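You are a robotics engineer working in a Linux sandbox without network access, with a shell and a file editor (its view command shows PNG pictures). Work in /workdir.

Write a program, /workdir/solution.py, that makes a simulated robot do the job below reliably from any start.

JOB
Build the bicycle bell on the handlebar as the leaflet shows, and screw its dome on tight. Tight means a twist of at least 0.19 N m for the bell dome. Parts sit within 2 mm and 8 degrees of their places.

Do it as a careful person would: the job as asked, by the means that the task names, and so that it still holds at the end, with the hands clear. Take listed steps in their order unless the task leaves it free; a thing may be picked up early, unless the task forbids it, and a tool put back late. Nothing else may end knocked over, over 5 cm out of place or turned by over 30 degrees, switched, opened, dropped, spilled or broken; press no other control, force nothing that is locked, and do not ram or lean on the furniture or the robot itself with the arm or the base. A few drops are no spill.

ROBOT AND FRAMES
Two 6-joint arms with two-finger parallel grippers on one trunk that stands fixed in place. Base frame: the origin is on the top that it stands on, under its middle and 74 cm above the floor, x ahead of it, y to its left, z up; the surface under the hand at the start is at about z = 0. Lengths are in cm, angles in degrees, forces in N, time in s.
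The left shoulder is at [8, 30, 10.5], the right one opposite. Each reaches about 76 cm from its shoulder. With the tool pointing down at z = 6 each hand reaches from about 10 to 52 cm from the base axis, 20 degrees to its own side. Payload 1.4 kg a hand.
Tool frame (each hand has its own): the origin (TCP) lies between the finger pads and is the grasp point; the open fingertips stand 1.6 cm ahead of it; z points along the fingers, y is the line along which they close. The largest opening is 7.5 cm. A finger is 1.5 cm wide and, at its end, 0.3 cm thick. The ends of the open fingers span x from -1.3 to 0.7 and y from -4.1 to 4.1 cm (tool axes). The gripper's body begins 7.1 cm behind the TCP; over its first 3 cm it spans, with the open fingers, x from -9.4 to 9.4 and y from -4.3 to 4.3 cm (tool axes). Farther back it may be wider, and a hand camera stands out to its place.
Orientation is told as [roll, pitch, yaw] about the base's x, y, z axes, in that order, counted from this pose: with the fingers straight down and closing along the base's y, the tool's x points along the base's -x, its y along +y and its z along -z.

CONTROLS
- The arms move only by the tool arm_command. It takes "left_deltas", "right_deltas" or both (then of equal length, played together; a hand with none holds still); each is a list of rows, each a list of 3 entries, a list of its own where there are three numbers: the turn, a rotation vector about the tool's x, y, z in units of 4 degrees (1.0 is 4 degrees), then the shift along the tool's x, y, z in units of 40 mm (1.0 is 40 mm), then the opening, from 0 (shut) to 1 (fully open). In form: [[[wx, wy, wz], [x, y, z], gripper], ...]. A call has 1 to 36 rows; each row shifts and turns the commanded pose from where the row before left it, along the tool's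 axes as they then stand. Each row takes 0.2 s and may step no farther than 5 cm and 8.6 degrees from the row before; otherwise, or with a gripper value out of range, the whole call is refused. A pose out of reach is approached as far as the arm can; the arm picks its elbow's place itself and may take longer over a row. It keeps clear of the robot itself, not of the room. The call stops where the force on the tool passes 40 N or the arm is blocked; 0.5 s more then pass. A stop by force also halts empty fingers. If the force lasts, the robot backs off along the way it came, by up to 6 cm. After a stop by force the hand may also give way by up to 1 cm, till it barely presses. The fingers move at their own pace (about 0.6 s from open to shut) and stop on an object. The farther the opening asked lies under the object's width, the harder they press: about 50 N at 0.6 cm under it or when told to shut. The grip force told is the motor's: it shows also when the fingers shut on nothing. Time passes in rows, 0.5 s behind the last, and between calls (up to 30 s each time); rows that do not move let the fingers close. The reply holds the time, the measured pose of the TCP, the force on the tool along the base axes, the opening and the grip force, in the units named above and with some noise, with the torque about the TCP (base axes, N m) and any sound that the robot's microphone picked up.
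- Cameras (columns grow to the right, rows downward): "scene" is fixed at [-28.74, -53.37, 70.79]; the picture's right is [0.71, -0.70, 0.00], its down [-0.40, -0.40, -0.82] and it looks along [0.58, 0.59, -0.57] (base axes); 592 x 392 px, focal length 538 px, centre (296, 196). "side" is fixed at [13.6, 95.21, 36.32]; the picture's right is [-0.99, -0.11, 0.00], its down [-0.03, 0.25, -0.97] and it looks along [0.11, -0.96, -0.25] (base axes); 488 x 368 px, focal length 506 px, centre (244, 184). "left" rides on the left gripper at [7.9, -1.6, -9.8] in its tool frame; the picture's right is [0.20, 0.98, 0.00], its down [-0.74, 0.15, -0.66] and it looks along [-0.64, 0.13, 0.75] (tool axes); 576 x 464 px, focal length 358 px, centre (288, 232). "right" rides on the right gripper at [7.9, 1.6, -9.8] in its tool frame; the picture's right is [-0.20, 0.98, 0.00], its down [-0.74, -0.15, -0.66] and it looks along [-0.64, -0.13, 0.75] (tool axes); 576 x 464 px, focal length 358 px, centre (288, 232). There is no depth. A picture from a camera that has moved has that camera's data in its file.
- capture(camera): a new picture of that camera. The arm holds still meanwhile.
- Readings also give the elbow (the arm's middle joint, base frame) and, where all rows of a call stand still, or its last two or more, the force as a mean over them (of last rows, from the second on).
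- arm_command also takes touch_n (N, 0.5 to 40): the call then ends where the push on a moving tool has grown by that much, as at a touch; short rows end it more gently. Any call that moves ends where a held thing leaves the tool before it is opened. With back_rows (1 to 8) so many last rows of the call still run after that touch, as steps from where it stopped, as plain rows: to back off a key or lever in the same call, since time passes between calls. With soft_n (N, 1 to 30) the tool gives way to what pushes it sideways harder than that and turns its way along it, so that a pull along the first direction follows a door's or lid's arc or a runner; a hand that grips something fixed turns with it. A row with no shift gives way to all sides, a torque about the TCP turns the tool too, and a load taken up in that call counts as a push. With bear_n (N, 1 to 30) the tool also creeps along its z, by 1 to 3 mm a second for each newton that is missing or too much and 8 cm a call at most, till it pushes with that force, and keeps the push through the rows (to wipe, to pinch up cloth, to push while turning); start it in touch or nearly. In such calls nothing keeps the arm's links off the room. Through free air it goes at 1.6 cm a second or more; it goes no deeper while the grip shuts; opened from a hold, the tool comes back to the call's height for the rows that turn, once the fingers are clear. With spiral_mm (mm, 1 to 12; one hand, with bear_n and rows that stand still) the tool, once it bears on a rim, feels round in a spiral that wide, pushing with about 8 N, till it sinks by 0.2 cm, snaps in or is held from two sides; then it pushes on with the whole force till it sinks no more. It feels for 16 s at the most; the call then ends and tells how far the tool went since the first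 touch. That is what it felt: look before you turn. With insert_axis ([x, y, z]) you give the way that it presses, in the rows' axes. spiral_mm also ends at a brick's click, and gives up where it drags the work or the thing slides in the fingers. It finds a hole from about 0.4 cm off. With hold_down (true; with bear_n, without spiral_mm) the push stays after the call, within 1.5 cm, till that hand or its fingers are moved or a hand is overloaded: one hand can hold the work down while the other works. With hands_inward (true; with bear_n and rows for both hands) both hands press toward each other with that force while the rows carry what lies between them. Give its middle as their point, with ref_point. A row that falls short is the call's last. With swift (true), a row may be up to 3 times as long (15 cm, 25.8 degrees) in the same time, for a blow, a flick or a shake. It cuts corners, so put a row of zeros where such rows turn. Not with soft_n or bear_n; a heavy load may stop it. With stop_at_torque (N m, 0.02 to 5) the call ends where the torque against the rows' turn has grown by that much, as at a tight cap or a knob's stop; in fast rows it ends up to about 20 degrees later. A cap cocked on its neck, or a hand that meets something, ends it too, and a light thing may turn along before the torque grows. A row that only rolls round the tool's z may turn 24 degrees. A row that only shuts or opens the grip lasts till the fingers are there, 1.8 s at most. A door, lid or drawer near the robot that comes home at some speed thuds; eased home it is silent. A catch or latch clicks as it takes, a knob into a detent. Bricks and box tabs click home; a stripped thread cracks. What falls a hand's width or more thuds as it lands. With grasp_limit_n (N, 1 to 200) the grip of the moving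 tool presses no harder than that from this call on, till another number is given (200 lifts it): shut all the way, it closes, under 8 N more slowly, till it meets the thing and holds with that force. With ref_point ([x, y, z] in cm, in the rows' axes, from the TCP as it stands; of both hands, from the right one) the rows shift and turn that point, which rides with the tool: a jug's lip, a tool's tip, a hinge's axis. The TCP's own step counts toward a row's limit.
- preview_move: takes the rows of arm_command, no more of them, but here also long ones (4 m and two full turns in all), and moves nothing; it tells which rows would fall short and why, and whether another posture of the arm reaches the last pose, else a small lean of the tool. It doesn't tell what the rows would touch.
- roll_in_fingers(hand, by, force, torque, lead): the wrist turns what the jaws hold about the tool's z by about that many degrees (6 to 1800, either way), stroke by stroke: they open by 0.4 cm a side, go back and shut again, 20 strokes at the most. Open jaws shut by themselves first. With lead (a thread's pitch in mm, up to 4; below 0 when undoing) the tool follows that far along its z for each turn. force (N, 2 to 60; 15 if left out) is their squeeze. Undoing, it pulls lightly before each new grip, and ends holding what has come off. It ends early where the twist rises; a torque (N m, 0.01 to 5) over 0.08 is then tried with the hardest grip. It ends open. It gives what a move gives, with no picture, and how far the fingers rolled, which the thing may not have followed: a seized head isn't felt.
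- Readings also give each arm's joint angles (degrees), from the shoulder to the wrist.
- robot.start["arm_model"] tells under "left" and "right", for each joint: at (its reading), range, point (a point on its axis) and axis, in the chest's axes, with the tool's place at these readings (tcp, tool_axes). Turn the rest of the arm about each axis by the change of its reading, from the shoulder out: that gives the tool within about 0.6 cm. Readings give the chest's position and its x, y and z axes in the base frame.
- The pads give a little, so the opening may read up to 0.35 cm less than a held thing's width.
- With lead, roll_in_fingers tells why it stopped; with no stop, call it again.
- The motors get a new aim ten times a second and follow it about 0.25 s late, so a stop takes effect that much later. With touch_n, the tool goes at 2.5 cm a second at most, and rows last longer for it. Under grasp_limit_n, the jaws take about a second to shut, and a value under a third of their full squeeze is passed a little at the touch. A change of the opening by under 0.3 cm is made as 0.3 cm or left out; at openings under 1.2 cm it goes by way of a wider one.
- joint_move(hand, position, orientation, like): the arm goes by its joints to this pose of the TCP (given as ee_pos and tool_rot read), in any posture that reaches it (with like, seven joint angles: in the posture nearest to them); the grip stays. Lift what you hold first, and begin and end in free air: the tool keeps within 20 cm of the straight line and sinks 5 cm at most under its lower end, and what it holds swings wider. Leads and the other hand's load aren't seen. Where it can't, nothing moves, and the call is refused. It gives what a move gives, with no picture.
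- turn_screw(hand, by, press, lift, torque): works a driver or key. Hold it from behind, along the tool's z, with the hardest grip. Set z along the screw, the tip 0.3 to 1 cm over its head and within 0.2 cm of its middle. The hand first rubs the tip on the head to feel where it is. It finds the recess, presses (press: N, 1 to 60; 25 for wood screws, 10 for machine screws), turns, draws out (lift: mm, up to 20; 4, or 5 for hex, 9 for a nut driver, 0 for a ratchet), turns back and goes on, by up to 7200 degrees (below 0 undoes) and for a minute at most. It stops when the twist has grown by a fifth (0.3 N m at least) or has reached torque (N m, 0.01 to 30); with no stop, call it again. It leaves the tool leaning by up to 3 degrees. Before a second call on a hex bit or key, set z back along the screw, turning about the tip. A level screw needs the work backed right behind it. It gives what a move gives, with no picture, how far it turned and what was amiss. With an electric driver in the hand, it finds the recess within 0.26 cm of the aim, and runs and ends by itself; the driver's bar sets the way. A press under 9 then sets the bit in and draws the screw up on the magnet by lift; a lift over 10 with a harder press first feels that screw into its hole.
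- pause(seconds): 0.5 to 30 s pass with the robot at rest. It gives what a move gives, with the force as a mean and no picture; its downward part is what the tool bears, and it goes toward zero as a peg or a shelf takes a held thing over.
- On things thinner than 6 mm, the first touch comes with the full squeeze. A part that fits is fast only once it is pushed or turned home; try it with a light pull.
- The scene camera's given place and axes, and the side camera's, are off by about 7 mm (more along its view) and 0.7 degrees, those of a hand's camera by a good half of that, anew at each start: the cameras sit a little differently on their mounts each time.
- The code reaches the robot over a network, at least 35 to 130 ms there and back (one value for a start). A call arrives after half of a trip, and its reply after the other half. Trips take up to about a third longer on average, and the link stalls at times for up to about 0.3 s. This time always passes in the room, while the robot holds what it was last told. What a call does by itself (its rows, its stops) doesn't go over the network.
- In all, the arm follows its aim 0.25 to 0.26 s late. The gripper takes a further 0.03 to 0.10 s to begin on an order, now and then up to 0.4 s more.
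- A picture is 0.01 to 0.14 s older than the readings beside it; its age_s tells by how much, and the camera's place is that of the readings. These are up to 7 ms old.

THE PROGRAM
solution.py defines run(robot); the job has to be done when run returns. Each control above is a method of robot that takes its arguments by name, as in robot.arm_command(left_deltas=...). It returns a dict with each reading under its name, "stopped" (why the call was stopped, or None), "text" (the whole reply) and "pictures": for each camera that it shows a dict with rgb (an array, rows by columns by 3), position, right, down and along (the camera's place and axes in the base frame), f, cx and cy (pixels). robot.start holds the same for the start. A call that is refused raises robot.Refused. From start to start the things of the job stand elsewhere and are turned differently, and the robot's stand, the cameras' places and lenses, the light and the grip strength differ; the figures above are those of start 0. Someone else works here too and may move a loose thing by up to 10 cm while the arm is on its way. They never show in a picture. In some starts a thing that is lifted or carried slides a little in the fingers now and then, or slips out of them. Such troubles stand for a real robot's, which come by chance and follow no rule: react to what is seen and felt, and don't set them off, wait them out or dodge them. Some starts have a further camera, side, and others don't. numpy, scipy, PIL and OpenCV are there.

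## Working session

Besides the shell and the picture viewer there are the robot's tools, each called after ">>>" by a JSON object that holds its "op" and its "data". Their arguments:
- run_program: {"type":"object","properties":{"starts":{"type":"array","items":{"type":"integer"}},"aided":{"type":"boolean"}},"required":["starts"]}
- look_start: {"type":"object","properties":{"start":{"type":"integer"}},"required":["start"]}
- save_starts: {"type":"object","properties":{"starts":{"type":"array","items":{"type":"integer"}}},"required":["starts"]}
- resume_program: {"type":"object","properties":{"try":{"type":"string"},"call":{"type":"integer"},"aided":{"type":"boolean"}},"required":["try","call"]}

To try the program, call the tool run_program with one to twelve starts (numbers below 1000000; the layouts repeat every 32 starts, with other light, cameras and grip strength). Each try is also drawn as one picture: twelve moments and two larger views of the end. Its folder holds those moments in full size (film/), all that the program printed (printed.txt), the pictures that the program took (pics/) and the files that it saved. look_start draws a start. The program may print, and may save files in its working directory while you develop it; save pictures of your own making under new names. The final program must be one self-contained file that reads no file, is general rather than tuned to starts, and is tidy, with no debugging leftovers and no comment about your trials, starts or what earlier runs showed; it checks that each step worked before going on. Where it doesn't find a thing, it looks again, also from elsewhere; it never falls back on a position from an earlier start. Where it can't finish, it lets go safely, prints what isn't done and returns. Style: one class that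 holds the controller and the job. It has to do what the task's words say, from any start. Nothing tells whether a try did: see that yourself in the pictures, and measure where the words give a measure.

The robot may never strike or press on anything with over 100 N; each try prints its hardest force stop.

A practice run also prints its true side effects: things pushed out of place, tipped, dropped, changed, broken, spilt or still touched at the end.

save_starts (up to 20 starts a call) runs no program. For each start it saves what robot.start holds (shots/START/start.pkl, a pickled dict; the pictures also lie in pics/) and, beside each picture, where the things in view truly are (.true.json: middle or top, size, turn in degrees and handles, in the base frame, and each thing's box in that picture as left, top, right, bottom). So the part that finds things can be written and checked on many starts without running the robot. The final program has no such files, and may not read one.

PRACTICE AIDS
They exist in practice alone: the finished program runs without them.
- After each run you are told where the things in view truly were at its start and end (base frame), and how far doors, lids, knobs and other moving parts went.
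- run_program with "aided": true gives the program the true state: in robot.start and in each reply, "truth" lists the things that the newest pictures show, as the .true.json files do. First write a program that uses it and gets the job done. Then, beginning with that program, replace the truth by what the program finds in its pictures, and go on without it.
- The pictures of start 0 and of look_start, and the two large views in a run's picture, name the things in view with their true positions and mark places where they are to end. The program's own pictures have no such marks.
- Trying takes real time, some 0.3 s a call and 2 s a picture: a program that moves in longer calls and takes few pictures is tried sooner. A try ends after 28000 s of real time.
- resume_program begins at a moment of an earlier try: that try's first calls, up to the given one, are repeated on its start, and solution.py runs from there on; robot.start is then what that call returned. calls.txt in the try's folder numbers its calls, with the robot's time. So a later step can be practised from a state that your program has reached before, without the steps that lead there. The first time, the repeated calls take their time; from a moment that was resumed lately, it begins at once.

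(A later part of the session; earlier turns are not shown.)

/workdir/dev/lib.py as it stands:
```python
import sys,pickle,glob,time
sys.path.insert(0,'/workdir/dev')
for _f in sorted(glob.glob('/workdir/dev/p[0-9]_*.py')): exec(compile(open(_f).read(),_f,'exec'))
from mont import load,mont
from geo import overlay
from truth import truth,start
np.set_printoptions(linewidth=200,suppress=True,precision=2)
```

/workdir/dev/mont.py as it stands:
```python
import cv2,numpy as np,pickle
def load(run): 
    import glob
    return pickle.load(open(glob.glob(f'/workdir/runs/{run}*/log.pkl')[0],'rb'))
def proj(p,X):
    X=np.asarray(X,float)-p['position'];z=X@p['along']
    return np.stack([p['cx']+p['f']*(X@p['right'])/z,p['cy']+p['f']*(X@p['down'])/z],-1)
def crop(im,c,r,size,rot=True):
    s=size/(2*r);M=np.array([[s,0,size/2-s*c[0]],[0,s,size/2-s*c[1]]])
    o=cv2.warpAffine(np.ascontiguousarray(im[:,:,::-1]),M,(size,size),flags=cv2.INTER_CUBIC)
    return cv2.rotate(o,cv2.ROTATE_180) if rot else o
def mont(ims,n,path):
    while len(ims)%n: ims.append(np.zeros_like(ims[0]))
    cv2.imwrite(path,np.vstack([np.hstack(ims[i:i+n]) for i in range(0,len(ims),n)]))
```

```bash
cd /workdir; sed -n 480,1000p dev/p5_job.py
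```

```text
        How deep it sits is known better by touch than by a picture.
        """
        held, axes = self.arms[pic.hand].held, pic.tool[:3, :3]
        body, before, screens = in_hand(SHAPES[held.name]), pic.tool @ held.T, self.placed('leaflet', 'board')
        tight = [.1, .3, .1, .1, .03, .01] if held.name == 'dome' else [.5, 1, 2, .1, .03, .01]
        found = measure(body, pic, before, tight, [3, 8, 5, .3, .04, .015], screens, axes)
        self.say('hold', held.name, found.note[:2], gap(inv(pic.tool) @ found.T, held.T), self.robot.true(held.name, found.T, pic))  # dbg
        if found.match < .6 * LOOKS[held.name].match:
            tip = carry(pic.tool, Z * TIP)
            starts = [pose(axis * turn, tip) @ shifted(before, -tip)
                      for axis in (axes[:, 1], before[:3, 2]) for turn in range(-48, 49, 12)]
            moved = max((fit(body, slide(body, T, pic, 20, screens)[1], pic, [3, 10, 10, .5, .05, .04], WIDE[2:],
                             screens, T, axes) for T in starts), key=lambda found: found.match)
            self.say('moved?', moved.match, gap(inv(pic.tool) @ moved.T, held.T))  # dbg
            found = moved if moved.match > found.match + .12 else found
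        self.robot.show(pic, [(held.name, found.T), ('bell', self.places['bell'])], 'hold')  # dbg
        held.T = inv(pic.tool) @ found.T
        return found.match > .4 * LOOKS[held.name].match

    def close_in(self, name):
        """Brings an open hand over a part, following it if it isn't where it was. Returns the leg of its way."""
        for _ in range(6):
            leg, before = self.plan(name), self.places[name]
            self.tried.append(before @ leg.taking)
            self.arms[leg.hand].opening = opening = min(leg.width + SLACK, WIDEST)
            self.go(leg.hand, shifted(before @ leg.taking, Z * HOVER))
            pic = self.look(leg.hand)
            for fixed in sorted({'board', 'bell'} & set(self.places), reverse=True):
                if clearance(before[None, :3, 3], [(SHAPES[fixed], self.places[fixed])], 6) < 6:
                    self.anchor(fixed, pic, [.05, .05, .7, .5, .5, .1])
            found = measure(SHAPES[name], pic, before, [1, 1, 10, 1, 1, .1], [8, 8, 10, 1, 1, .4],
                            self.placed(name, 'board'))
            self.say('hover', name, found.note, found.share, gap(found.T, before))  # dbg
            self.robot.show(pic, [(name, found.T)], 'hover')  # dbg
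            others = [rest for rest in LOOKS[name].rests if angle(lying(name, rest)[2, :3], found.T[2, :3]) > 20]
            if found.match < .8 * LOOKS[name].match:
                if not self.spot(name, pic):
                    raise Trouble(f'the {name} is no longer where it was')
            elif not self.spot(name, pic, others, merit(found) + .03):
                self.places[name] = place = self.grounded(name, found.T)
                self.correct(pic, pose(shift=found.T[:3, 3]), pose(shift=place[:3, 3]))
                room, planned = self.room(leg.hand, np.array([place, before]) @ leg.taking, opening, name)
                miss = gap(place, before)
                if norm(miss[:3]) < 10 and norm(miss[3:]) < 1.5 and room > min(planned, 0) - .1:
                    return leg
        raise Trouble(f'the {name} could not be measured')

    def feel_height(self, hand, tool):
        """Learns the hand's true height by touching the nearest flat and free spot with the open fingertips."""
        arm, points = self.arms[hand], hull_points(self.width(hand))
        lowest = min(carry(tool, points), key=lambda point: point[2])
        asides = np.mgrid[-4:4.1:.5, -4:4.1:.5, 0:1].reshape(3, -1).T
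        shifts = np.concatenate([asides + Z * (level - lowest[2]) for level in (0, BOARD_TOP)])
        ground = [(self.fixtures, np.eye(4)), *self.placed('bell', 'leaflet', *PARTS)]
        shifts = shifts[(clearance((lowest + shifts - Z * .5)[:, None], ground) < -.45)
                        & (inverse(arm, shifted(tool, shifts * [1, 1, 0] + Z * HOVER))[1] > 2)]
        for shift in shifts[norm(shifts, axis=1).argsort()]:
            touch, over = shifted(tool, shift), shifted(tool, shift * [1, 1, 0] + Z * HOVER)
            way = between(over, shifted(touch, Z * .5), .5)
            if shift[2] > -2.5 and self.room(hand, way[-1], self.width(hand), enough=1.2) > .2 and \
                    self.room(hand, way, self.width(hand), enough=1.2).min() > .2:
                self.follow(hand, np.r_[between(self.tool(hand), over, 1.), between(over, shifted(touch, Z * .8), .6)])
                error = -self.lower(hand, touch, .9)
                self.say('touch', shift, error, 'drift', twist(arm.drift))  # dbg
                arm.drift = shifted(arm.drift, Z * error * (abs(error) < .8))
                if norm(shift[:2]):
                    back = between(over, shifted(tool, Z * HOVER), 1.)
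                    self.follow(hand, np.r_[between(self.tool(hand), over, .7), back])
                return
        self.say('no touch')  # dbg

    def pinch(self, hand, width):
        """Shuts the fingers, and tells whether they have met something of this width."""
        self.grip(hand, max(width - .9, 0))
        self.say('grip', self.width(hand), self.reading[hand + '_finger_force'])  # dbg
        return abs(self.width(hand) + .15 - width) < .3

    def take(self, name, leg):
        """Comes down round a part and shuts the fingers on it."""
        hand, tool = leg.hand, self.places[name] @ leg.taking
        self.move(hand, shifted(tool, Z * .6))
        if norm(gap(tool, self.tool(hand))[3:5]) > .6:
            raise Trouble(f'the hand does not get to the {name}')
        if self.lower(hand, tool) > .3:
            raise Trouble(f'a finger has come down on something by the {name}')
        if not self.pinch(hand, leg.width):
            raise Trouble(f'the fingers missed the {name}')
        off = twist(inv(self.tool(hand)) @ tool) * [0, 1, 0, 1, 0, 1]
        self.say('off', off)  # dbg
        self.arms[hand].held = NS(name=name, width=self.width(hand), T=pose(off[:3], off[3:]) @ inv(leg.grasp))
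        del self.places[name]

    def pick(self, name):
        """Takes a part up, and returns the leg of its way that the grasp is meant for."""
        leg = self.close_in(name)
        hand, before = leg.hand, self.places[name]
        self.feel_height(hand, before @ leg.taking)
        self.move(hand, shifted(before @ leg.taking, Z * 1.3), .5)
        pic = self.look(hand)
        found = measure(in_hand(SHAPES[name]), pic, before, [.5, .5, 5, .5, .5, .01], [8, 8, 5, .5, .5, .02],
                        self.placed(name, 'board'))
        self.say('close', name, found.note[:2], found.share, gap(found.T, before))  # dbg
        self.robot.show(pic, [(name, found.T)], 'close'); self.say('true', self.robot.true(name, found.T, pic))  # dbg
        if found.match < .7 * LOOKS[name].match:
            raise Trouble(f'the {name} is not between the fingers')
        self.places[name] = found.T
        self.take(name, leg)
        self.move(hand, shifted(self.tool(hand), Z * HOVER), .7)
        return leg

    def find_again(self, name):
        """Looks for a part that is missing, first where it was last known to be."""
        bell, last = self.places['bell'], self.last_known[:3, 3]
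        if norm(last[:2] - bell[:2, 3]) < 5 and last[2] > TABLE_TO_FLOOR - 1:
            self.places[name] = bell @ PARTS[name].seat
            if self.view_part(name):
                return
            del self.places[name]
        self.find([name], .02 + np.exp(-norm((self.table - last)[:, :2], axis=1) / 7))
        if name not in self.places:
            raise Failure(f'the {name} is nowhere to be seen')

    def let_go(self, hand):
        arm = self.arms[hand]
        self.places[arm.held.name], arm.held = self.tool(hand) @ arm.held.T, None
        self.grip(hand, self.width(hand) + .15 + RELEASE)
        self.move(hand, shifted(self.tool(hand), Z * HOVER), .7)

    def put_down(self, hand, place):
        """Lays the held part at this place on the table."""
        held = self.arms[hand].held
        goal = place @ inv(held.T)
        self.go(hand, shifted(goal, Z * HOVER))
        self.check_hold(self.look(hand))
        if self.can_hold(hand, place):
            goal = place @ inv(held.T)
        goal = shifted(goal, -Z * carry(goal @ held.T, SHAPES[held.name].corners)[:, 2].min())
        self.move(hand, shifted(goal, Z * .8))
        self.lower(hand, goal, 1.)
        self.let_go(hand)
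        self.places[held.name] = self.grounded(held.name, self.places[held.name])

    def view_partner(self, hand):
        """Corrects the hand's place by a picture of the other hand and of the part that it holds."""
        pic, other = self.look(hand), partner(hand)
        held, tool = self.arms[other].held, self.tool(other)
        body, fingers = in_hand(SHAPES[held.name]), finger_shape(self.width(other), inv(held.T))
        both, place = shape(body, fingers), tool @ held.T
        starts = [place, slide(both, place, pic, 36)[1], slide(body, place, pic, 36, [(fingers, place)])[1]]
        found = max((fit(both, T, pic, [1, 1, 1, .4, .4, .4], reaches, (), place)
                     for T in starts for reaches in (NARROW, WIDE)), key=lambda found: found.match)
        self.say('partner', found.match, found.share, gap(found.T, place))  # dbg
        if found.match > .25:
            self.correct(pic, found.T, place)
        found = measure(body, pic, place, [1, 1, 1, .05, .05, .05], [3, 3, 3, .2, .2, .2], [(fingers, place)])
        self.say('offered', found.note[:2], found.share, gap(found.T, place))  # dbg
        self.robot.show(pic, [(held.name, found.T), (fingers, place)], 'offered')  # dbg
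        if found.match > .7 * LOOKS[held.name].match:
            self.correct(pic, found.T, place)

    def hand_over(self, giver):
        """Passes the held part to the other hand, which lays it down upright."""
        taker, held = partner(giver), self.arms[giver].held
        self.check_hold(self.look(giver))
        place, grasp, width = self.meeting(giver)
        self.go(giver, place @ inv(held.T))
        self.check_hold(self.look(giver))
        place = self.tool(giver) @ held.T
        self.arms[taker].opening = min(width + SLACK, WIDEST)
        self.travel(taker, backed(place @ grasp, APART))
        for back in (HOVER, 1.8):
            self.settle(taker, backed(place @ grasp, back), .1, 2)
            self.view_partner(taker)
        self.robot.snapshot(self)  # dbg
        for back in (0, -.3):
            self.settle(taker, backed(place @ grasp, back), .1, 3)
            self.robot.capture(camera=taker)  # dbg
            if self.pinch(taker, width):
                break
            self.grip(taker, width + SLACK)
        else:
            raise Trouble(f'the other hand missed the {held.name}')
        taken = NS(name=held.name, width=self.width(taker), T=inv(self.tool(taker)) @ self.tool(giver) @ held.T)
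        self.arms[taker].held, self.arms[giver].held = taken, None
        self.grip(giver, held.width + .15 + RELEASE)
        self.move(giver, backed(self.tool(giver), APART), .7)
        if not self.holds(taker):
            raise Trouble(f'the {held.name} fell as it was handed over')
        self.put_down(taker, self.resting_place(taker))

    def miss(self, hand, goal):
        """The step that takes the held part to a pose on the bell, in the bell's frame."""
        return gap(goal, inv(self.places['bell']) @ self.tool(hand) @ self.arms[hand].held.T)

    def view_bell(self, hand):
        """Corrects the hand's place by a picture of the bell, and the hold on a part with it."""
        pic = self.look(hand)
        if not self.anchor('bell', pic, [.5, .5, 1, .5, .5, .5]):
            raise Trouble('the base of the bell is not to be seen')
        if self.arms[hand].held and not self.check_hold(pic):
            raise Trouble(f'the {self.arms[hand].held.name} is not to be seen in the fingers')
        return pic

    def line_up(self, hand, seat, height, within):
        """Brings the held part over its seat by sight, its underside at this height over the bell's floor."""
        held, over = self.arms[hand].held, shifted(seat, Z * (height - seat[2, 3]))
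        for _ in range(4):
            if not self.can_hold(hand, self.places['bell'] @ seat):
                raise Trouble(f'the {held.name} has turned too far in the fingers')
            self.settle(hand, self.places['bell'] @ over @ inv(held.T), within * .7)
            self.view_bell(hand)
            miss = self.miss(hand, over)
            self.say('line up', height, miss)  # dbg
            if norm(miss[3:5]) < within and norm(miss[:3]) < 2:
                return
        if norm(miss[3:5]) > within + .25 or norm(miss[:3]) > 5:
            raise Trouble(f'the {held.name} could not be lined up')

    def on_pin(self, hand, seat):
        """Tells whether the held part has gone onto its pin.

        If it stands on the pin's top instead, its height there tells how far off its distance from the camera is.
        """
        pic, held = self.view_bell(hand), self.arms[hand].held
        miss, length = self.miss(hand, seat), PARTS[held.name].entry - seat[2, 3]
        sunk = length + miss[5]
        self.say('home?', miss)  # dbg
        if sunk > min(length / 2, .42):
            return miss[5] < .4 and norm(miss[3:5]) < .35
        ray = (pic.tool @ held.T - pic.T)[:3, 3]
        held.T = inv(pic.tool) @ shifted(pic.tool @ held.T, ray * np.clip(sunk, -.5, .5) / ray[2])
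        return False

    def seat(self, hand, seat, fasten):
        """Brings the held part onto its pin, again and again till fasten tells that it is on."""
        held, bell = self.arms[hand].held, self.places['bell']
        over, wide = PARTS[held.name].entry + .45, shifted(seat, .4 * unit(seat[:3, 3] * [1, 1, 0]))
        self.go(hand, bell @ shifted(wide, Z * HOVER) @ inv(held.T))
        self.line_up(hand, wide, POST_TOP + .6, .2)
        self.move(hand, bell @ shifted(wide, Z * (over + .15 - seat[2, 3])) @ inv(held.T), .5)
        for aside in (0, 0, .1, -.1, 0, .17, -.17):  # along the tool's x, of which its camera tells least
            aim = shifted(seat, aside * (seat @ inv(held.T))[:3, 0] * [1, 1, 0])
            self.line_up(hand, aim, over, .07)
            self.robot.snapshot(self)  # dbg
            self.lower(hand, bell @ aim @ inv(held.T), .5)
            if fasten():
                return
            self.move(hand, shifted(self.tool(hand), Z * (self.miss(hand, seat)[5] + over + .3 - seat[2, 3])), .5)
        raise Trouble(f'the {held.name} would not go on')

    def inspect(self, name, pic):
        """Measures how a part sits on its pin. Returns its turn and its height from the seat, or None if unseen."""
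        part = PARTS[name]
        seats = self.places['bell'] @ part.seat @ pose(np.outer(part.alike, Z))
        seat = seats[norm(gap(seats, self.places[name])[:, :3], axis=1).argmin()]
        yaws = range(-80, 81, 20) if name in TURNING else (0,)
        starts = [shifted(seat, Z * height) @ pose(Z * yaw)
                  for height in np.arange(0, part.entry - part.seat[2, 3], .4) for yaw in yaws]
        found = max((fit(in_hand(SHAPES[name]), T, pic, [2, 2, 10, .02, .02, .15], WIDE[1:], self.placed(name))
                     for T in starts), key=lambda found: found.match * min(found.share, .2))
        off = gap(found.T, seat)
        self.say('inspect', name, found.match, found.share, off)  # dbg
        self.robot.show(pic, [(name, found.T), ('bell', self.places['bell'])], 'seated')  # dbg
        if found.match > .7 * LOOKS[name].match and found.share > .15 and norm(off[3:5]) < .2:
            self.places[name] = nudged(seat, off * [0, 0, name in TURNING, 0, 0, off[5] > .15])
            return NS(seat=seat, turn=off[2] * (name in TURNING), height=off[5])

    def view_part(self, name):
        """Inspects a part on the bell from where the hand is, and else from the places that show it best."""
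        pic = self.look(self.active)
        found = self.anchor('bell', pic, [.5, .5, 1, .5, .5, .5]) and self.inspect(name, pic)
        if found:
            return found
        views, body = [], SHAPES[name]
        for hand, arm in self.arms.items():
            tools = pose(np.outer(range(0, 360, 30), Z), self.places[name][:3, 3] * [1, 1, 0] + Z * 14) @ DOWN
            for tool in tools[inverse(arm, tools)[1] > 3]:
                arm.lens.T = tool @ arm.mount
                share = edges(body, self.places[name], arm.lens, [(OPEN_HAND, tool), *self.placed(name)]).share
                views.append((share * (self.room(hand, tool, WIDEST) > 1), hand, tool))
        for _, hand, tool in sorted(views, key=lambda view: -view[0])[:3]:
            self.arms[hand].opening = WIDEST
            self.go(hand, tool)
            found = self.inspect(name, self.view_bell(hand))
            if found:
                return found

    def take_seated(self, name, hand, taking, width):
        """Takes hold of a part that is on its pin."""
        tool = self.places[name] @ taking
        self.tried.append(tool)
        self.arms[hand].opening = width + NEAR
        self.go(hand, shifted(tool, Z * HOVER))
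        for height in (HOVER, 1.5):
            self.settle(hand, shifted(tool, Z * height), .08)
            self.view_bell(hand)
        self.take(name, NS(hand=hand, taking=taking, grasp=taking, width=width))

    def reseat(self, name, seat):
        """Turns a part that is on its pin to its place, and lets it down."""
        part, here = PARTS[name], self.places[name]
        effort = np.array([self.efforts(hand, name, np.array([here, seat]), (0, NEAR)).max(0) for hand in HANDS])
        h, spin, g = np.unravel_index(effort.argmin(), effort.shape)
        hand, taking = HANDS[h], pose(Z * part.alike[spin]) @ part.grasps.tools[g]
        self.say('reseat', name, hand, effort.min(), twist(here @ taking @ inv(DOWN)), part.grasps.widths[g])  # dbg
        if effort.min() > 30:
            raise Trouble(f'there is no room to set the {name} right')
        self.take_seated(name, hand, taking, part.grasps.widths[g])
        held, level = self.arms[hand].held, shifted(seat, Z * (here - seat)[2, 3])
        try:
            self.follow(hand, between(here, level, 1., 3.) @ inv(held.T))
            self.lower(hand, seat @ inv(held.T))
        finally:
            self.let_go(hand)

    def set_right(self, name):
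        """Makes sure that a part sits down on its seat and points the right way."""
        for _ in range(4):
            found = self.view_part(name)
            if not found:
                raise Trouble(f'the {name} is not on its pin')
            if abs(found.turn) < 3.5 and found.height < .17:
                return True
            self.reseat(name, found.seat)
        raise Trouble(f'the {name} does not stay in its place')

    def fit_on(self, leg):
        """Puts the held part on its pin and leaves it there."""
        seat = inv(self.places['bell']) @ leg.goal
        self.seat(leg.hand, seat, lambda: self.on_pin(leg.hand, seat))
        self.let_go(leg.hand)
        self.robot.snapshot(self)  # dbg

    # -- screwing

    def stroke(self, hand):
        """The hand's poses on the dome, clockwise, over the longest arc that it can turn."""
        arm, dome = self.arms[hand], PARTS['dome']
        tools = self.places['bell'] @ pose(np.outer(range(360, -360, -7), Z)) @ dome.seat @ dome.grasps.tools[0]
        spare = np.minimum(inverse(arm, tools)[1], inverse(arm, shifted(tools, Z * HOVER))[1])
        free = (spare > 4) & (self.room(hand, tools, 2 * DOME_RADIUS + NEAR, *PARTS) > 0)
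        return max(np.split(tools, np.flatnonzero(~free)), key=len)[1:]

    def round_post(self, hand, turns):
        """The tool's poses when it is turned clockwise about the post by these angles."""
        bell = self.places['bell']
        return bell @ pose(np.outer(turns, -Z)) @ inv(bell) @ self.tool(hand)

    def is_fast(self, hand):
        """Tries with a light pull whether the held part is fast."""
        low = self.tool(hand)[2, 3]
        for count in range(1, 12):
            self.move(hand, shifted(self.tool(hand), Z * .25))
            if self.tool(hand)[2, 3] > low + .4:
                return False
            if self.reading[hand + '_force'][2] < -5:
                break
        self.say('fast', count, self.tool(hand)[2, 3] - low, self.reading[hand + '_force'][2])  # dbg
        self.move(hand, shifted(self.tool(hand), -Z * .15 * count))
        return True

    def start_thread(self, hand, stroke):
        """Turns the dome a little while pressing it on the post; tells whether the thread took."""
        self.stay(hand, 2, bear_n=7)
        self.follow(hand, self.round_post(hand, 7 * np.arange(1, min(len(stroke), 15))), bear_n=7, stop_at_torque=.3)
        self.say('start', self.miss(hand, PARTS['dome'].seat)[3:], self.reading[hand + '_force'], self.reading[hand + '_wrist_torque'])  # dbg
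        return self.is_fast(hand)

    def along(self, hand, stroke):
        """How far along the stroke the hand is."""
        return norm(gap(stroke, self.tool(hand))[:, :3], axis=1).argmin()

    def grip_anew(self, hand, stroke):
        self.grip(hand, 2 * DOME_RADIUS + NEAR)
        self.follow(hand, np.r_[between(self.tool(hand), stroke[self.along(hand, stroke)], 1.),
                                stroke[self.along(hand, stroke)::-1]])
        self.settle(hand, stroke[0], .12, 2)
        self.grip(hand, 0, grasp_limit_n=25)
        if abs(self.width(hand) + .15 - 2 * DOME_RADIUS) > .4:
            raise Trouble('the fingers missed the dome')

    def tighten(self, hand):
        """Turns on in small steps till the twist is well over what is asked."""
        twists = [0]
        while len(twists) < 30 and np.mean(twists[-2:]) < 2 * TIGHT:
            self.follow(hand, self.round_post(hand, [1.5] * 4))
            twists.append(self.reading[hand + '_wrist_torque'][2])
        self.say('twists', np.array(twists))  # dbg
        return np.mean(twists[-2:]) >= 2 * TIGHT

    def set_dome_on(self, hand):
        """Sets the held dome on the post, and starts its thread."""
        stroke = self.stroke(hand)
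        seat = inv(self.places['bell']) @ stroke[0] @ inv(PARTS['dome'].grasps.tools[0])
        self.seat(hand, seat, lambda: self.start_thread(hand, stroke))

    def retake_dome(self):
        """Takes hold of the dome on the post, and makes sure that its thread has taken. Returns the hand."""
        hand = max(HANDS, key=lambda hand: len(self.stroke(hand)))
        stroke = self.stroke(hand)
        self.take_seated('dome', hand, inv(self.places['dome']) @ stroke[0], 2 * DOME_RADIUS)
        if not self.start_thread(hand, stroke):
            raise Trouble('the dome is not on its thread')
        return hand

    def screw_tight(self, hand):
        """Screws the started dome down, stroke by stroke, and leaves it."""
        self.arms[hand].held, self.places['dome'] = None, self.places['bell'] @ PARTS['dome'].seat
        self.robot.snapshot(self)  # dbg
        stroke = self.stroke(hand)
        turned = 7 * self.along(hand, stroke)
        while turned < 6 * 360:
            self.grip_anew(hand, stroke)
            stopped = self.follow(hand, stroke[1:], stop_at_torque=.18)
            turned += 7 * max(self.along(hand, stroke), 10)
            self.say('stroke', turned, self.reading[hand + '_force'], self.reading[hand + '_wrist_torque'])  # dbg
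            if stopped:
                self.grip_anew(hand, stroke)
                if self.tighten(hand):
                    self.grip(hand, 2 * DOME_RADIUS + NEAR)
                    self.move(hand, shifted(self.tool(hand), Z * HOVER), .7)
                    return True
        raise Trouble('the dome does not get tight')

    # -- the job

    def is_on_pin(self, name):
        off = gap(self.places[name], self.places['bell'] @ PARTS[name].seat)
        return norm(off[3:5]) < .3 and abs(off[5]) < PARTS[name].entry and self.places[name][2, 2] > .95

    def advance(self, name):
        """Takes a part one leg nearer to its seat, and tells whether it is now in place."""
        try:
            self.robot.snapshot(self)  # dbg
            if name not in self.places:
                self.find_again(name)
            if self.is_on_pin(name):
                return self.screw_tight(self.retake_dome()) if name == 'dome' else self.set_right(name)
            leg = self.pick(name)
            if leg.hands_over:
                self.hand_over(leg.hand)
            elif not leg.seats:
                self.put_down(leg.hand, leg.goal)
            elif name == 'dome':
                self.set_dome_on(leg.hand)
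                return self.screw_tight(leg.hand)
            else:
                self.fit_on(leg)
                return self.set_right(name)
        except Trouble:
            self.last_known = self.places.pop(name, self.tool(self.active))
            raise

    def free_hands(self):
        """Draws the hands out of the work, and lays down what one of them still holds."""
        for hand, arm in sorted(self.arms.items(), key=lambda item: bool(item[1].held)):
            if not self.holds(hand):
                arm.held = None
            if not arm.parked:
                if not arm.held:
                    self.grip(hand, self.width(hand) + .15 + RELEASE)
                tool = self.tool(hand)
                up = self.raised(hand, tool, min(tool[2, 3] + HOVER, 14))[0]
                self.move(hand, backed(tool, HOVER) if self.arms[partner(hand)].held else up, .7)
            if arm.held:
                self.put_down(hand, self.resting_place(hand))

    def persist(self, tries, step, *arguments):
        """Repeats a step till it tells that it is through; after a trouble the hands are freed first."""
        troubled = False
        for _ in range(tries):
            try:
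                if troubled:
                    self.free_hands()
                    troubled = False
                if step(*arguments):
                    return True
            except Trouble as trouble:
                self.say('TROUBLE', trouble)  # dbg
                troubled = True
        return False

    def assemble(self):
        if not self.places:  # dbg
            for hand in HANDS:  # dedent
                self.move(hand, shifted(self.tool(hand), [-10, 0, 3]), 3)  # dedent
            if not self.persist(2, self.survey):  # dedent
                raise Failure('the base of the bell was not found')  # dedent
        for name in list(PARTS)[len(self.seated):]:
            if not self.persist(12, self.advance, name):
                raise Failure(f'the {name} could not be put on')
            self.seated.append(name)
            if name in ('bridge', 'dome') and not self.persist(2, self.set_right, 'lever'):
                print(f'After the {name}, the lever may not point the right way.')
                self.persist(2, self.withdraw)

    def withdraw(self):
        self.free_hands()
        for hand in sorted(HANDS, key=lambda hand: hand != self.active):
            self.park(hand)
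        return True

    def build(self):
        try:
            self.assemble()
        except (Failure, Trouble) as failure:
            print(f'Stopped: {failure}. Not done: {", ".join(name for name in PARTS if name not in self.seated)}.')
        self.persist(3, self.withdraw)



def run(robot):
    robot = __import__('logged').Logged(robot, globals())  # dbg
    try:  # dbg
        BellBuilder(robot).build()  # dedent
    finally: robot.save()  # dbg
```

```bash
cd /workdir; ls runs | tail -12; cat runs/033_start77/printed.txt | tail -30; cat runs/033_start77/log.txt | head -80; cat dev/h1.py; cat dev/logged.py; cat dev/build.py 2>/dev/null || cat build.py
```

```text
031_start0
032_start32
032_start41
032_start55
033_start106
033_start71
033_start73
033_start77
033_start80
033_start83
033_start84
033_start93
   [31 arm_command] STOP stopped in row 5 (right hand): the arm was blocked; the commanded pose is now the measured one []
  67.8 #31 TROUBLE stopped in row 5 (right hand): the arm was blocked; the commanded pose is now the measured one
   [62 arm_command] STOP stopped in row 6 (right hand): the arm was blocked (forearm on something outside); the commanded pose is now the measured one []
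 137.2 #62 TROUBLE stopped in row 6 (right hand): the arm was blocked (forearm on something outside); the commanded pose is now the measured one
Stopped: the base of the bell was not found. Not done: lever, gear, bridge, striker, dome.
  51.4 #28    rests lever [0.2  0.22 0.19 0.16] 0.0
  51.4 #28    rests gear [0.25 0.29 0.37 0.13] 0.0
  51.4 #28    rests bridge [0.79 0.42] 0.0
  51.4 #28 spotted bridge 0.79 1.0 [ 1.39 -0.81 19.39 46.14 28.9   0.16]
  51.4 #28    rests striker [0.64 0.43 0.47 0.35] 0.0
  51.4 #28 spotted striker 0.64 1.0 [-1.12 -1.61 94.91 45.72 10.17  0.03]
  51.4 #28    rests dome [0.08 0.09] 0.0
  51.4 #28    rests dome [0.08 0.09 0.13 0.14] 0.0
  51.4 #28    rests dome [0.04 0.04] 0.0
  51.4 #28    rests dome [0.1  0.11] 0.0
  51.4 #28    rests dome [0.1  0.11 0.05 0.13] 0.0
  51.4 #28    rests dome [0.38 0.35] 0.0
  51.4 #28 spotted dome 0.52 0.53 [ 1.5   4.92 -6.84  6.48  6.5  -0.09]
  51.4 #28    rests gear [0.02 0.05 0.08 0.02] 0.0
  51.4 #28    rests gear [0.02 0.02 0.15 0.01] 0.0
  51.4 #28    rests gear [0.02 0.02 0.15 0.01 0.04 0.05 0.15 0.04] 0.0
  51.4 #28    rests gear [0.02 0.02 0.15 0.01 0.04 0.05 0.15 0.04 0.09 0.11 0.29 0.2 ] 0.0
  51.4 #28    rests gear [0.02 0.02 0.15 0.01 0.04 0.05 0.15 0.04 0.09 0.11 0.29 0.2  0.03 0.09 0.03 0.02] 0.0
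  51.4 #28    rests gear [0.02 0.02 0.15 0.01 0.04 0.05 0.15 0.04 0.09 0.11 0.29 0.2  0.03 0.09 0.03 0.02 0.06 0.09 0.18 0.05] 0.0
  51.4 #28    rests gear [0.02 0.02 0.15 0.01 0.04 0.05 0.15 0.04 0.09 0.11 0.29 0.2  0.03 0.09 0.03 0.02 0.06 0.09 0.18 0.05 0.05 0.   0.   0.  ] 0.0
  51.4 #28    rests gear [0.34 0.48 0.38 0.09] 0.0
  51.4 #28    rests gear [0.34 0.48 0.38 0.09 0.04 0.12 0.05 0.03] 0.0
  51.4 #28    rests gear [0.04 0.   0.06 0.07] 0.0
  51.4 #28    rests gear [0.04 0.   0.06 0.07 0.03 0.08 0.02 0.02] 0.0
  65.4 #30    rests gear [0. 0. 0. 0.] 0.0
  65.4 #30    rests gear [0.   0.   0.   0.   0.01 0.01 0.01 0.  ] 0.0
   [31 arm_command] STOP stopped in row 5 (right hand): the arm was blocked; the commanded pose is now the measured one []
  67.8 #31 TROUBLE stopped in row 5 (right hand): the arm was blocked; the commanded pose is now the measured one
 119.1 #59    rests lever [0.16 0.21 0.29 0.27] 0.0
 119.1 #59    rests gear [0.23 0.31 0.18 0.23] 0.0
 119.1 #59    rests gear [0.23 0.31 0.18 0.23 0.05 0.01 0.03 0.02] 0.0
 119.1 #59    rests gear [0.23 0.31 0.18 0.23 0.05 0.01 0.03 0.02 0.12 0.25 0.25 0.09] 0.0
 119.1 #59    rests gear [0.13 0.18 0.43 0.09] 0.0
 119.1 #59    rests gear [0.12 0.15 0.34 0.24] 0.0
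 119.1 #59    rests gear [0.04 0.06 0.14 0.02] 0.0
 119.1 #59    rests gear [0.04 0.06 0.14 0.02 0.02 0.03 0.07 0.02] 0.0
 119.1 #59    rests gear [0.04 0.06 0.14 0.02 0.02 0.03 0.07 0.02 0.06 0.07 0.07 0.05] 0.0
 119.1 #59    rests gear [0.04 0.06 0.14 0.02 0.02 0.03 0.07 0.02 0.06 0.07 0.07 0.05 0.   0.   0.01 0.  ] 0.0
 119.1 #59    rests gear [0.04 0.06 0.14 0.02 0.02 0.03 0.07 0.02 0.06 0.07 0.07 0.05 0.   0.   0.01 0.   0.   0.01 0.04 0.  ] 0.0
 119.1 #59    rests gear [0.04 0.06 0.14 0.02 0.02 0.03 0.07 0.02 0.06 0.07 0.07 0.05 0.   0.   0.01 0.   0.   0.01 0.04 0.   0.03 0.06 0.08 0.03] 0.0
 119.1 #59    rests gear [0.05 0.1  0.1  0.05] 0.0
 119.1 #59    rests gear [0.05 0.1  0.1  0.05 0.01 0.03 0.15 0.02] 0.0
 119.1 #59    rests gear [0.05 0.1  0.1  0.05 0.01 0.03 0.15 0.02 0.04 0.06 0.04 0.01] 0.0
 119.1 #59    rests gear [0.05 0.1  0.1  0.05 0.01 0.03 0.15 0.02 0.04 0.06 0.04 0.01 0.   0.   0.   0.  ] 0.0
 119.1 #59    rests gear [0.05 0.1  0.1  0.05 0.01 0.03 0.15 0.02 0.04 0.06 0.04 0.01 0.   0.   0.   0.   0.01 0.02 0.02 0.01] 0.0
 119.1 #59    rests gear [0.05 0.1  0.1  0.05 0.01 0.03 0.15 0.02 0.04 0.06 0.04 0.01 0.   0.   0.   0.   0.01 0.02 0.02 0.01 0.08 0.13 0.15 0.06] 0.0
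 119.1 #59    rests gear [0.02 0.04 0.09 0.02] 0.0
 119.1 #59    rests gear [0.02 0.04 0.09 0.02 0.05 0.07 0.1  0.06] 0.0
 119.1 #59    rests gear [0.02 0.04 0.09 0.02 0.05 0.07 0.1  0.06 0.02 0.22 0.16 0.01] 0.0
 119.1 #59    rests gear [0.02 0.04 0.09 0.02 0.05 0.07 0.1  0.06 0.02 0.22 0.16 0.01 0.03 0.07 0.13 0.03] 0.0
 119.1 #59    rests gear [0.02 0.02 0.03 0.01] 0.0
 119.1 #59    rests gear [0.02 0.02 0.03 0.01 0.25 0.53 0.4  0.13] 0.0
 119.1 #59 spotted gear 0.53 1.0 [  18.96  -50.3  -129.68   32.59   13.13    1.06]
   [62 arm_command] STOP stopped in row 6 (right hand): the arm was blocked (forearm on something outside); the commanded pose is now the measured one []
 137.2 #62 TROUBLE stopped in row 6 (right hand): the arm was blocked (forearm on something outside); the commanded pose is now the measured one
# free-depth scatter of holds in logged runs
from lib import *
import os
def replay(run):
    st,C=pickle.load(open(f'/workdir/runs/{run}/calls.pkl','rb'))
    return st,C
def builder(run,n):
    b=object.__new__(BellBuilder);vars(b).update(pickle.load(open(f'/workdir/runs/{run}/state{n}.pkl','rb')));return b
def states(run): return sorted(int(f.split('state')[-1][:-4]) for f in glob.glob(f'/workdir/runs/{run}/state*.pkl'))
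def pic_at(b,C,n):
    _,kw,o=C[n-1];h=kw['camera'];k=n-1
    while C[k][0] in('capture','preview_move'): k-=1
    b.reading=C[k][2];b.robot=NS(capture=lambda camera:o,show=lambda *a:None,say=lambda *a:None);p=b.look(h);p.rgb=o['pictures'][h]['rgb'];return p
_b=builder
def builder(run,n):
    b=_b(run,n)
    for k,v in dict(tried=[],last_known=np.eye(4)).items(): vars(b).setdefault(k,v)
    b.say=lambda *a:print('   ',*[np.round(x,2) if isinstance(x,(float,np.floating,np.ndarray)) else x for x in a])
    return b
import pickle,time,cv2,numpy as np
from types import SimpleNamespace as NS
from mont import mont
from geo import overlay
class Logged:
    """dev wrapper: keeps every capture with the reading before it"""
    def __init__(s,r,G=None): s.r=r;s.start=r.start;s.last=r.start;s.log=[];s.Refused=r.Refused;s.tag='';s.truth=None;s.n=0;s.G=G;s.ims=[];s.calls=[]
    def __getattr__(s,name):
        def call(**kw):
            out=getattr(s.r,name)(**kw);s.n+=1
            s.calls.append((name,kw,{k:v for k,v in out.items()}))
            if name=='capture':
                s.truth=out.get('truth');s.rgb=out['pictures'][kw['camera']]['rgb']
            elif name!='preview_move':
                s.last=out;notes=[l for l in out['text'].split('\n') if l.split(':')[0] not in out and l.strip()]
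                if notes or out['stopped']: s.say(f'   [{s.n} {name}]','STOP' if 'torque grew' not in str(out['stopped']) else '',out['stopped'],notes)
            return out
        return call
    def say(s,*a):
        print(*a,file=open('log.txt','a'))
        if a[1] in ('TROUBLE','STOP'): print(*a)
    def show(s,pic,things,label):
        G=s.G;placed=[(G['SHAPES'][n] if isinstance(n,str) else n,T) for n,T in things];pts=[]
        for i,(m,T) in enumerate(placed):
            pts.append((G['edges'](m,T,pic,placed[:i]+placed[i+1:],stride=3).pixels,(0,255,0) if i==0 else (255,0,255)))
        c=G['carry'](things[0][1],placed[0][0].corners).mean(0)
        im=overlay(NS(rgb=((s.rgb/255.)**.7*255).astype(np.uint8)),pts,300,centre=G['project'](pic,c),r=3.8*pic.f/np.linalg.norm(c-pic.T[:3,3]))
        cv2.putText(im,f'{s.n} {label} {things[0][0]}',(3,14),0,.5,(0,255,255));s.ims.append(im)
    def snapshot(s,b): pickle.dump({k:v for k,v in vars(b).items() if k!='robot'},open(f'state{s.n}.pkl','wb'))
    def save(s):
        pickle.dump((s.start,s.calls),open('calls.pkl','wb'))
        for k in range(0,len(s.ims),24): mont(s.ims[k:k+24],6,f'show{k//24}.png')

def resumed(robot,G,path):
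    r=Logged(robot,G);r.n=int(path.split('state')[-1][:-4]);b=object.__new__(G['BellBuilder']);vars(b).update(pickle.load(open(path,'rb')));b.robot=r
    return b
def _true(s,name,T,pic):
    """aided: (true middle - estimated middle) and the free-depth fit's change of height"""
    G=s.G
    if not s.truth: return ''
    t=[t for t in s.truth if t['name']==dict(lever='thumb lever',dome='bell dome').get(name,name)]
    if not t: return 'unseen'
    t=t[0];c=G['carry'](T,G['SHAPES'][name].corners)
    f=G['fit'](G['in_hand'](G['SHAPES'][name]),T,pic,[3,8,5,1,.3,1],(5,4,3,2,1.5,1.5,1.5),[],None,pic.tool[:3,:3])
    return f"TRUE dz {(np.mean(t['foot_top_z'])+t['centre'][2])/2-(c[:,2].min()+c[:,2].max())/2:.2f} free {f.T[2,3]-T[2,3]:.2f} tilt {t['tilt']}"
Logged.true=_true
import sys,glob,re
src=''.join(open(f).read() for f in sorted(glob.glob('/workdir/dev/p[0-9]_*.py')))
if sys.argv[1:]==['--final']:
    out=[]
    for l in src.split('\n'):
        if l.endswith('# dbg'): continue
        if l.endswith('  # dedent'): l=l[4:-len('  # dedent')]
        out.append(l)
    src=re.sub(r'\n{4,}','\n\n\n','\n'.join(out)).rstrip('\n')+'\n'
    compile(src,'s','exec')
    for i,l in enumerate(src.split('\n')):
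        if len(l)>120: print('long',i+1,l)
        if re.search(r'self\.say|robot\.(show|true|snapshot)|\.note\b',l): print('LEFT',i+1,l)
elif len(sys.argv)>1: src+='\n\n'+open(sys.argv[1]).read()
open('/workdir/solution.py','w').write(src);print(len(src.split('\n')),'lines')
```

```bash
cd /workdir; ls; ls runs/033_start77 | head -30; ls shots/13 shots/13/pics; cat shots/13/pics/*scene.true.json 2>/dev/null | head -80
```

```text
dev
pics
runs
shots
solution.py
start0
v
calls.pkl
calls.txt
film
film.png
log.txt
pics
printed.txt
solution.py
shots/13:
pics
start.pkl

shots/13/pics:
000_left.json
000_left.png
000_left.true.json
000_right.json
000_right.png
000_right.true.json
000_scene.json
000_scene.png
000_scene.true.json
000_side.json
000_side.png
000_side.true.json
{"time_s": 0.0, "things": [{"name": "thumb lever", "centre": [42.3, 39.3, 0.7], "size": [4.2, 4.7, 1.4], "yaw": -11.0, "tilt": 0, "foot_top_z": [0.0, 1.4], "box": [305, 320, 331, 344]}, {"name": "gear", "centre": [54.1, 25.3, 2.0], "size": [1.9, 1.9, 0.8], "yaw": -160.0, "tilt": 0, "foot_top_z": [1.6, 2.4], "box": [226, 285, 236, 294]}, {"name": "bridge", "centre": [45.0, 28.1, 2.2], "size": [3.5, 0.9, 0.5], "yaw": -160.0, "tilt": 0, "foot_top_z": [2.0, 2.5], "box": [273, 280, 288, 292]}, {"name": "striker", "centre": [46.4, 9.9, 0.7], "size": [4.3, 1.2, 1.4], "yaw": 94.0, "tilt": 0, "foot_top_z": [0.0, 1.4], "box": [241, 228, 252, 241]}, {"name": "bell dome", "centre": [7.2, 6.7, 1.3], "size": [5.8, 5.7, 2.6], "yaw": -21.0, "tilt": 0, "foot_top_z": [0.0, 2.6], "box": [381, 179, 405, 198]}, {"name": "bell parts board", "centre": [49.3, 26.7, 1.1], "size": [15.0, 12.4, 2.1], "yaw": -160.0, "tilt": 0, "foot_top_z": [0.0, 2.1], "box": [207, 258, 308, 336]}, {"name": "bell leaflet", "centre": [69.2, 7.3, 13.3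], "size": [42.0, 19.3, 26.5], "yaw": -139.0, "tilt": 0, "foot_top_z": [0.0, 26.5], "box": [0, 99, 233, 351]}]}
```

```bash
cd /workdir/dev; cat lib.py mont.py truth.py; python - <<'E'
import cv2,numpy as np
ims=[cv2.imread(f'/workdir/shots/{s}/pics/000_scene.png') for s in (13,19,0,5,25,8)]
im=np.vstack([np.hstack(ims[:3]),np.hstack(ims[3:])]);cv2.imwrite('/tmp/a.png',im)
E
```

```text
import sys,pickle,glob,time
sys.path.insert(0,'/workdir/dev')
for _f in sorted(glob.glob('/workdir/dev/p[0-9]_*.py')): exec(compile(open(_f).read(),_f,'exec'))
from mont import load,mont
from geo import overlay
from truth import truth,start
np.set_printoptions(linewidth=200,suppress=True,precision=2)
import cv2,numpy as np,pickle
def load(run): 
    import glob
    return pickle.load(open(glob.glob(f'/workdir/runs/{run}*/log.pkl')[0],'rb'))
def proj(p,X):
    X=np.asarray(X,float)-p['position'];z=X@p['along']
    return np.stack([p['cx']+p['f']*(X@p['right'])/z,p['cy']+p['f']*(X@p['down'])/z],-1)
def crop(im,c,r,size,rot=True):
    s=size/(2*r);M=np.array([[s,0,size/2-s*c[0]],[0,s,size/2-s*c[1]]])
    o=cv2.warpAffine(np.ascontiguousarray(im[:,:,::-1]),M,(size,size),flags=cv2.INTER_CUBIC)
    return cv2.rotate(o,cv2.ROTATE_180) if rot else o
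def mont(ims,n,path):
    while len(ims)%n: ims.append(np.zeros_like(ims[0]))
    cv2.imwrite(path,np.vstack([np.hstack(ims[i:i+n]) for i in range(0,len(ims),n)]))
import json,glob,pickle,numpy as np
def truth(s):
    seen={}
    for f in glob.glob(f'/workdir/shots/{s%32}/pics/*.true.json'):
        d=json.load(open(f))
        for t in (d if isinstance(d,list) else d['things']): seen[t['name']]=t
    return {k:seen[n] for k,n in dict(lever='thumb lever',gear='gear',bridge='bridge',striker='striker',dome='bell dome',leaflet='bell leaflet',board='bell parts board').items() if n in seen}
def start(s): return pickle.load(open(f'/workdir/shots/{s}/start.pkl','rb'))
```

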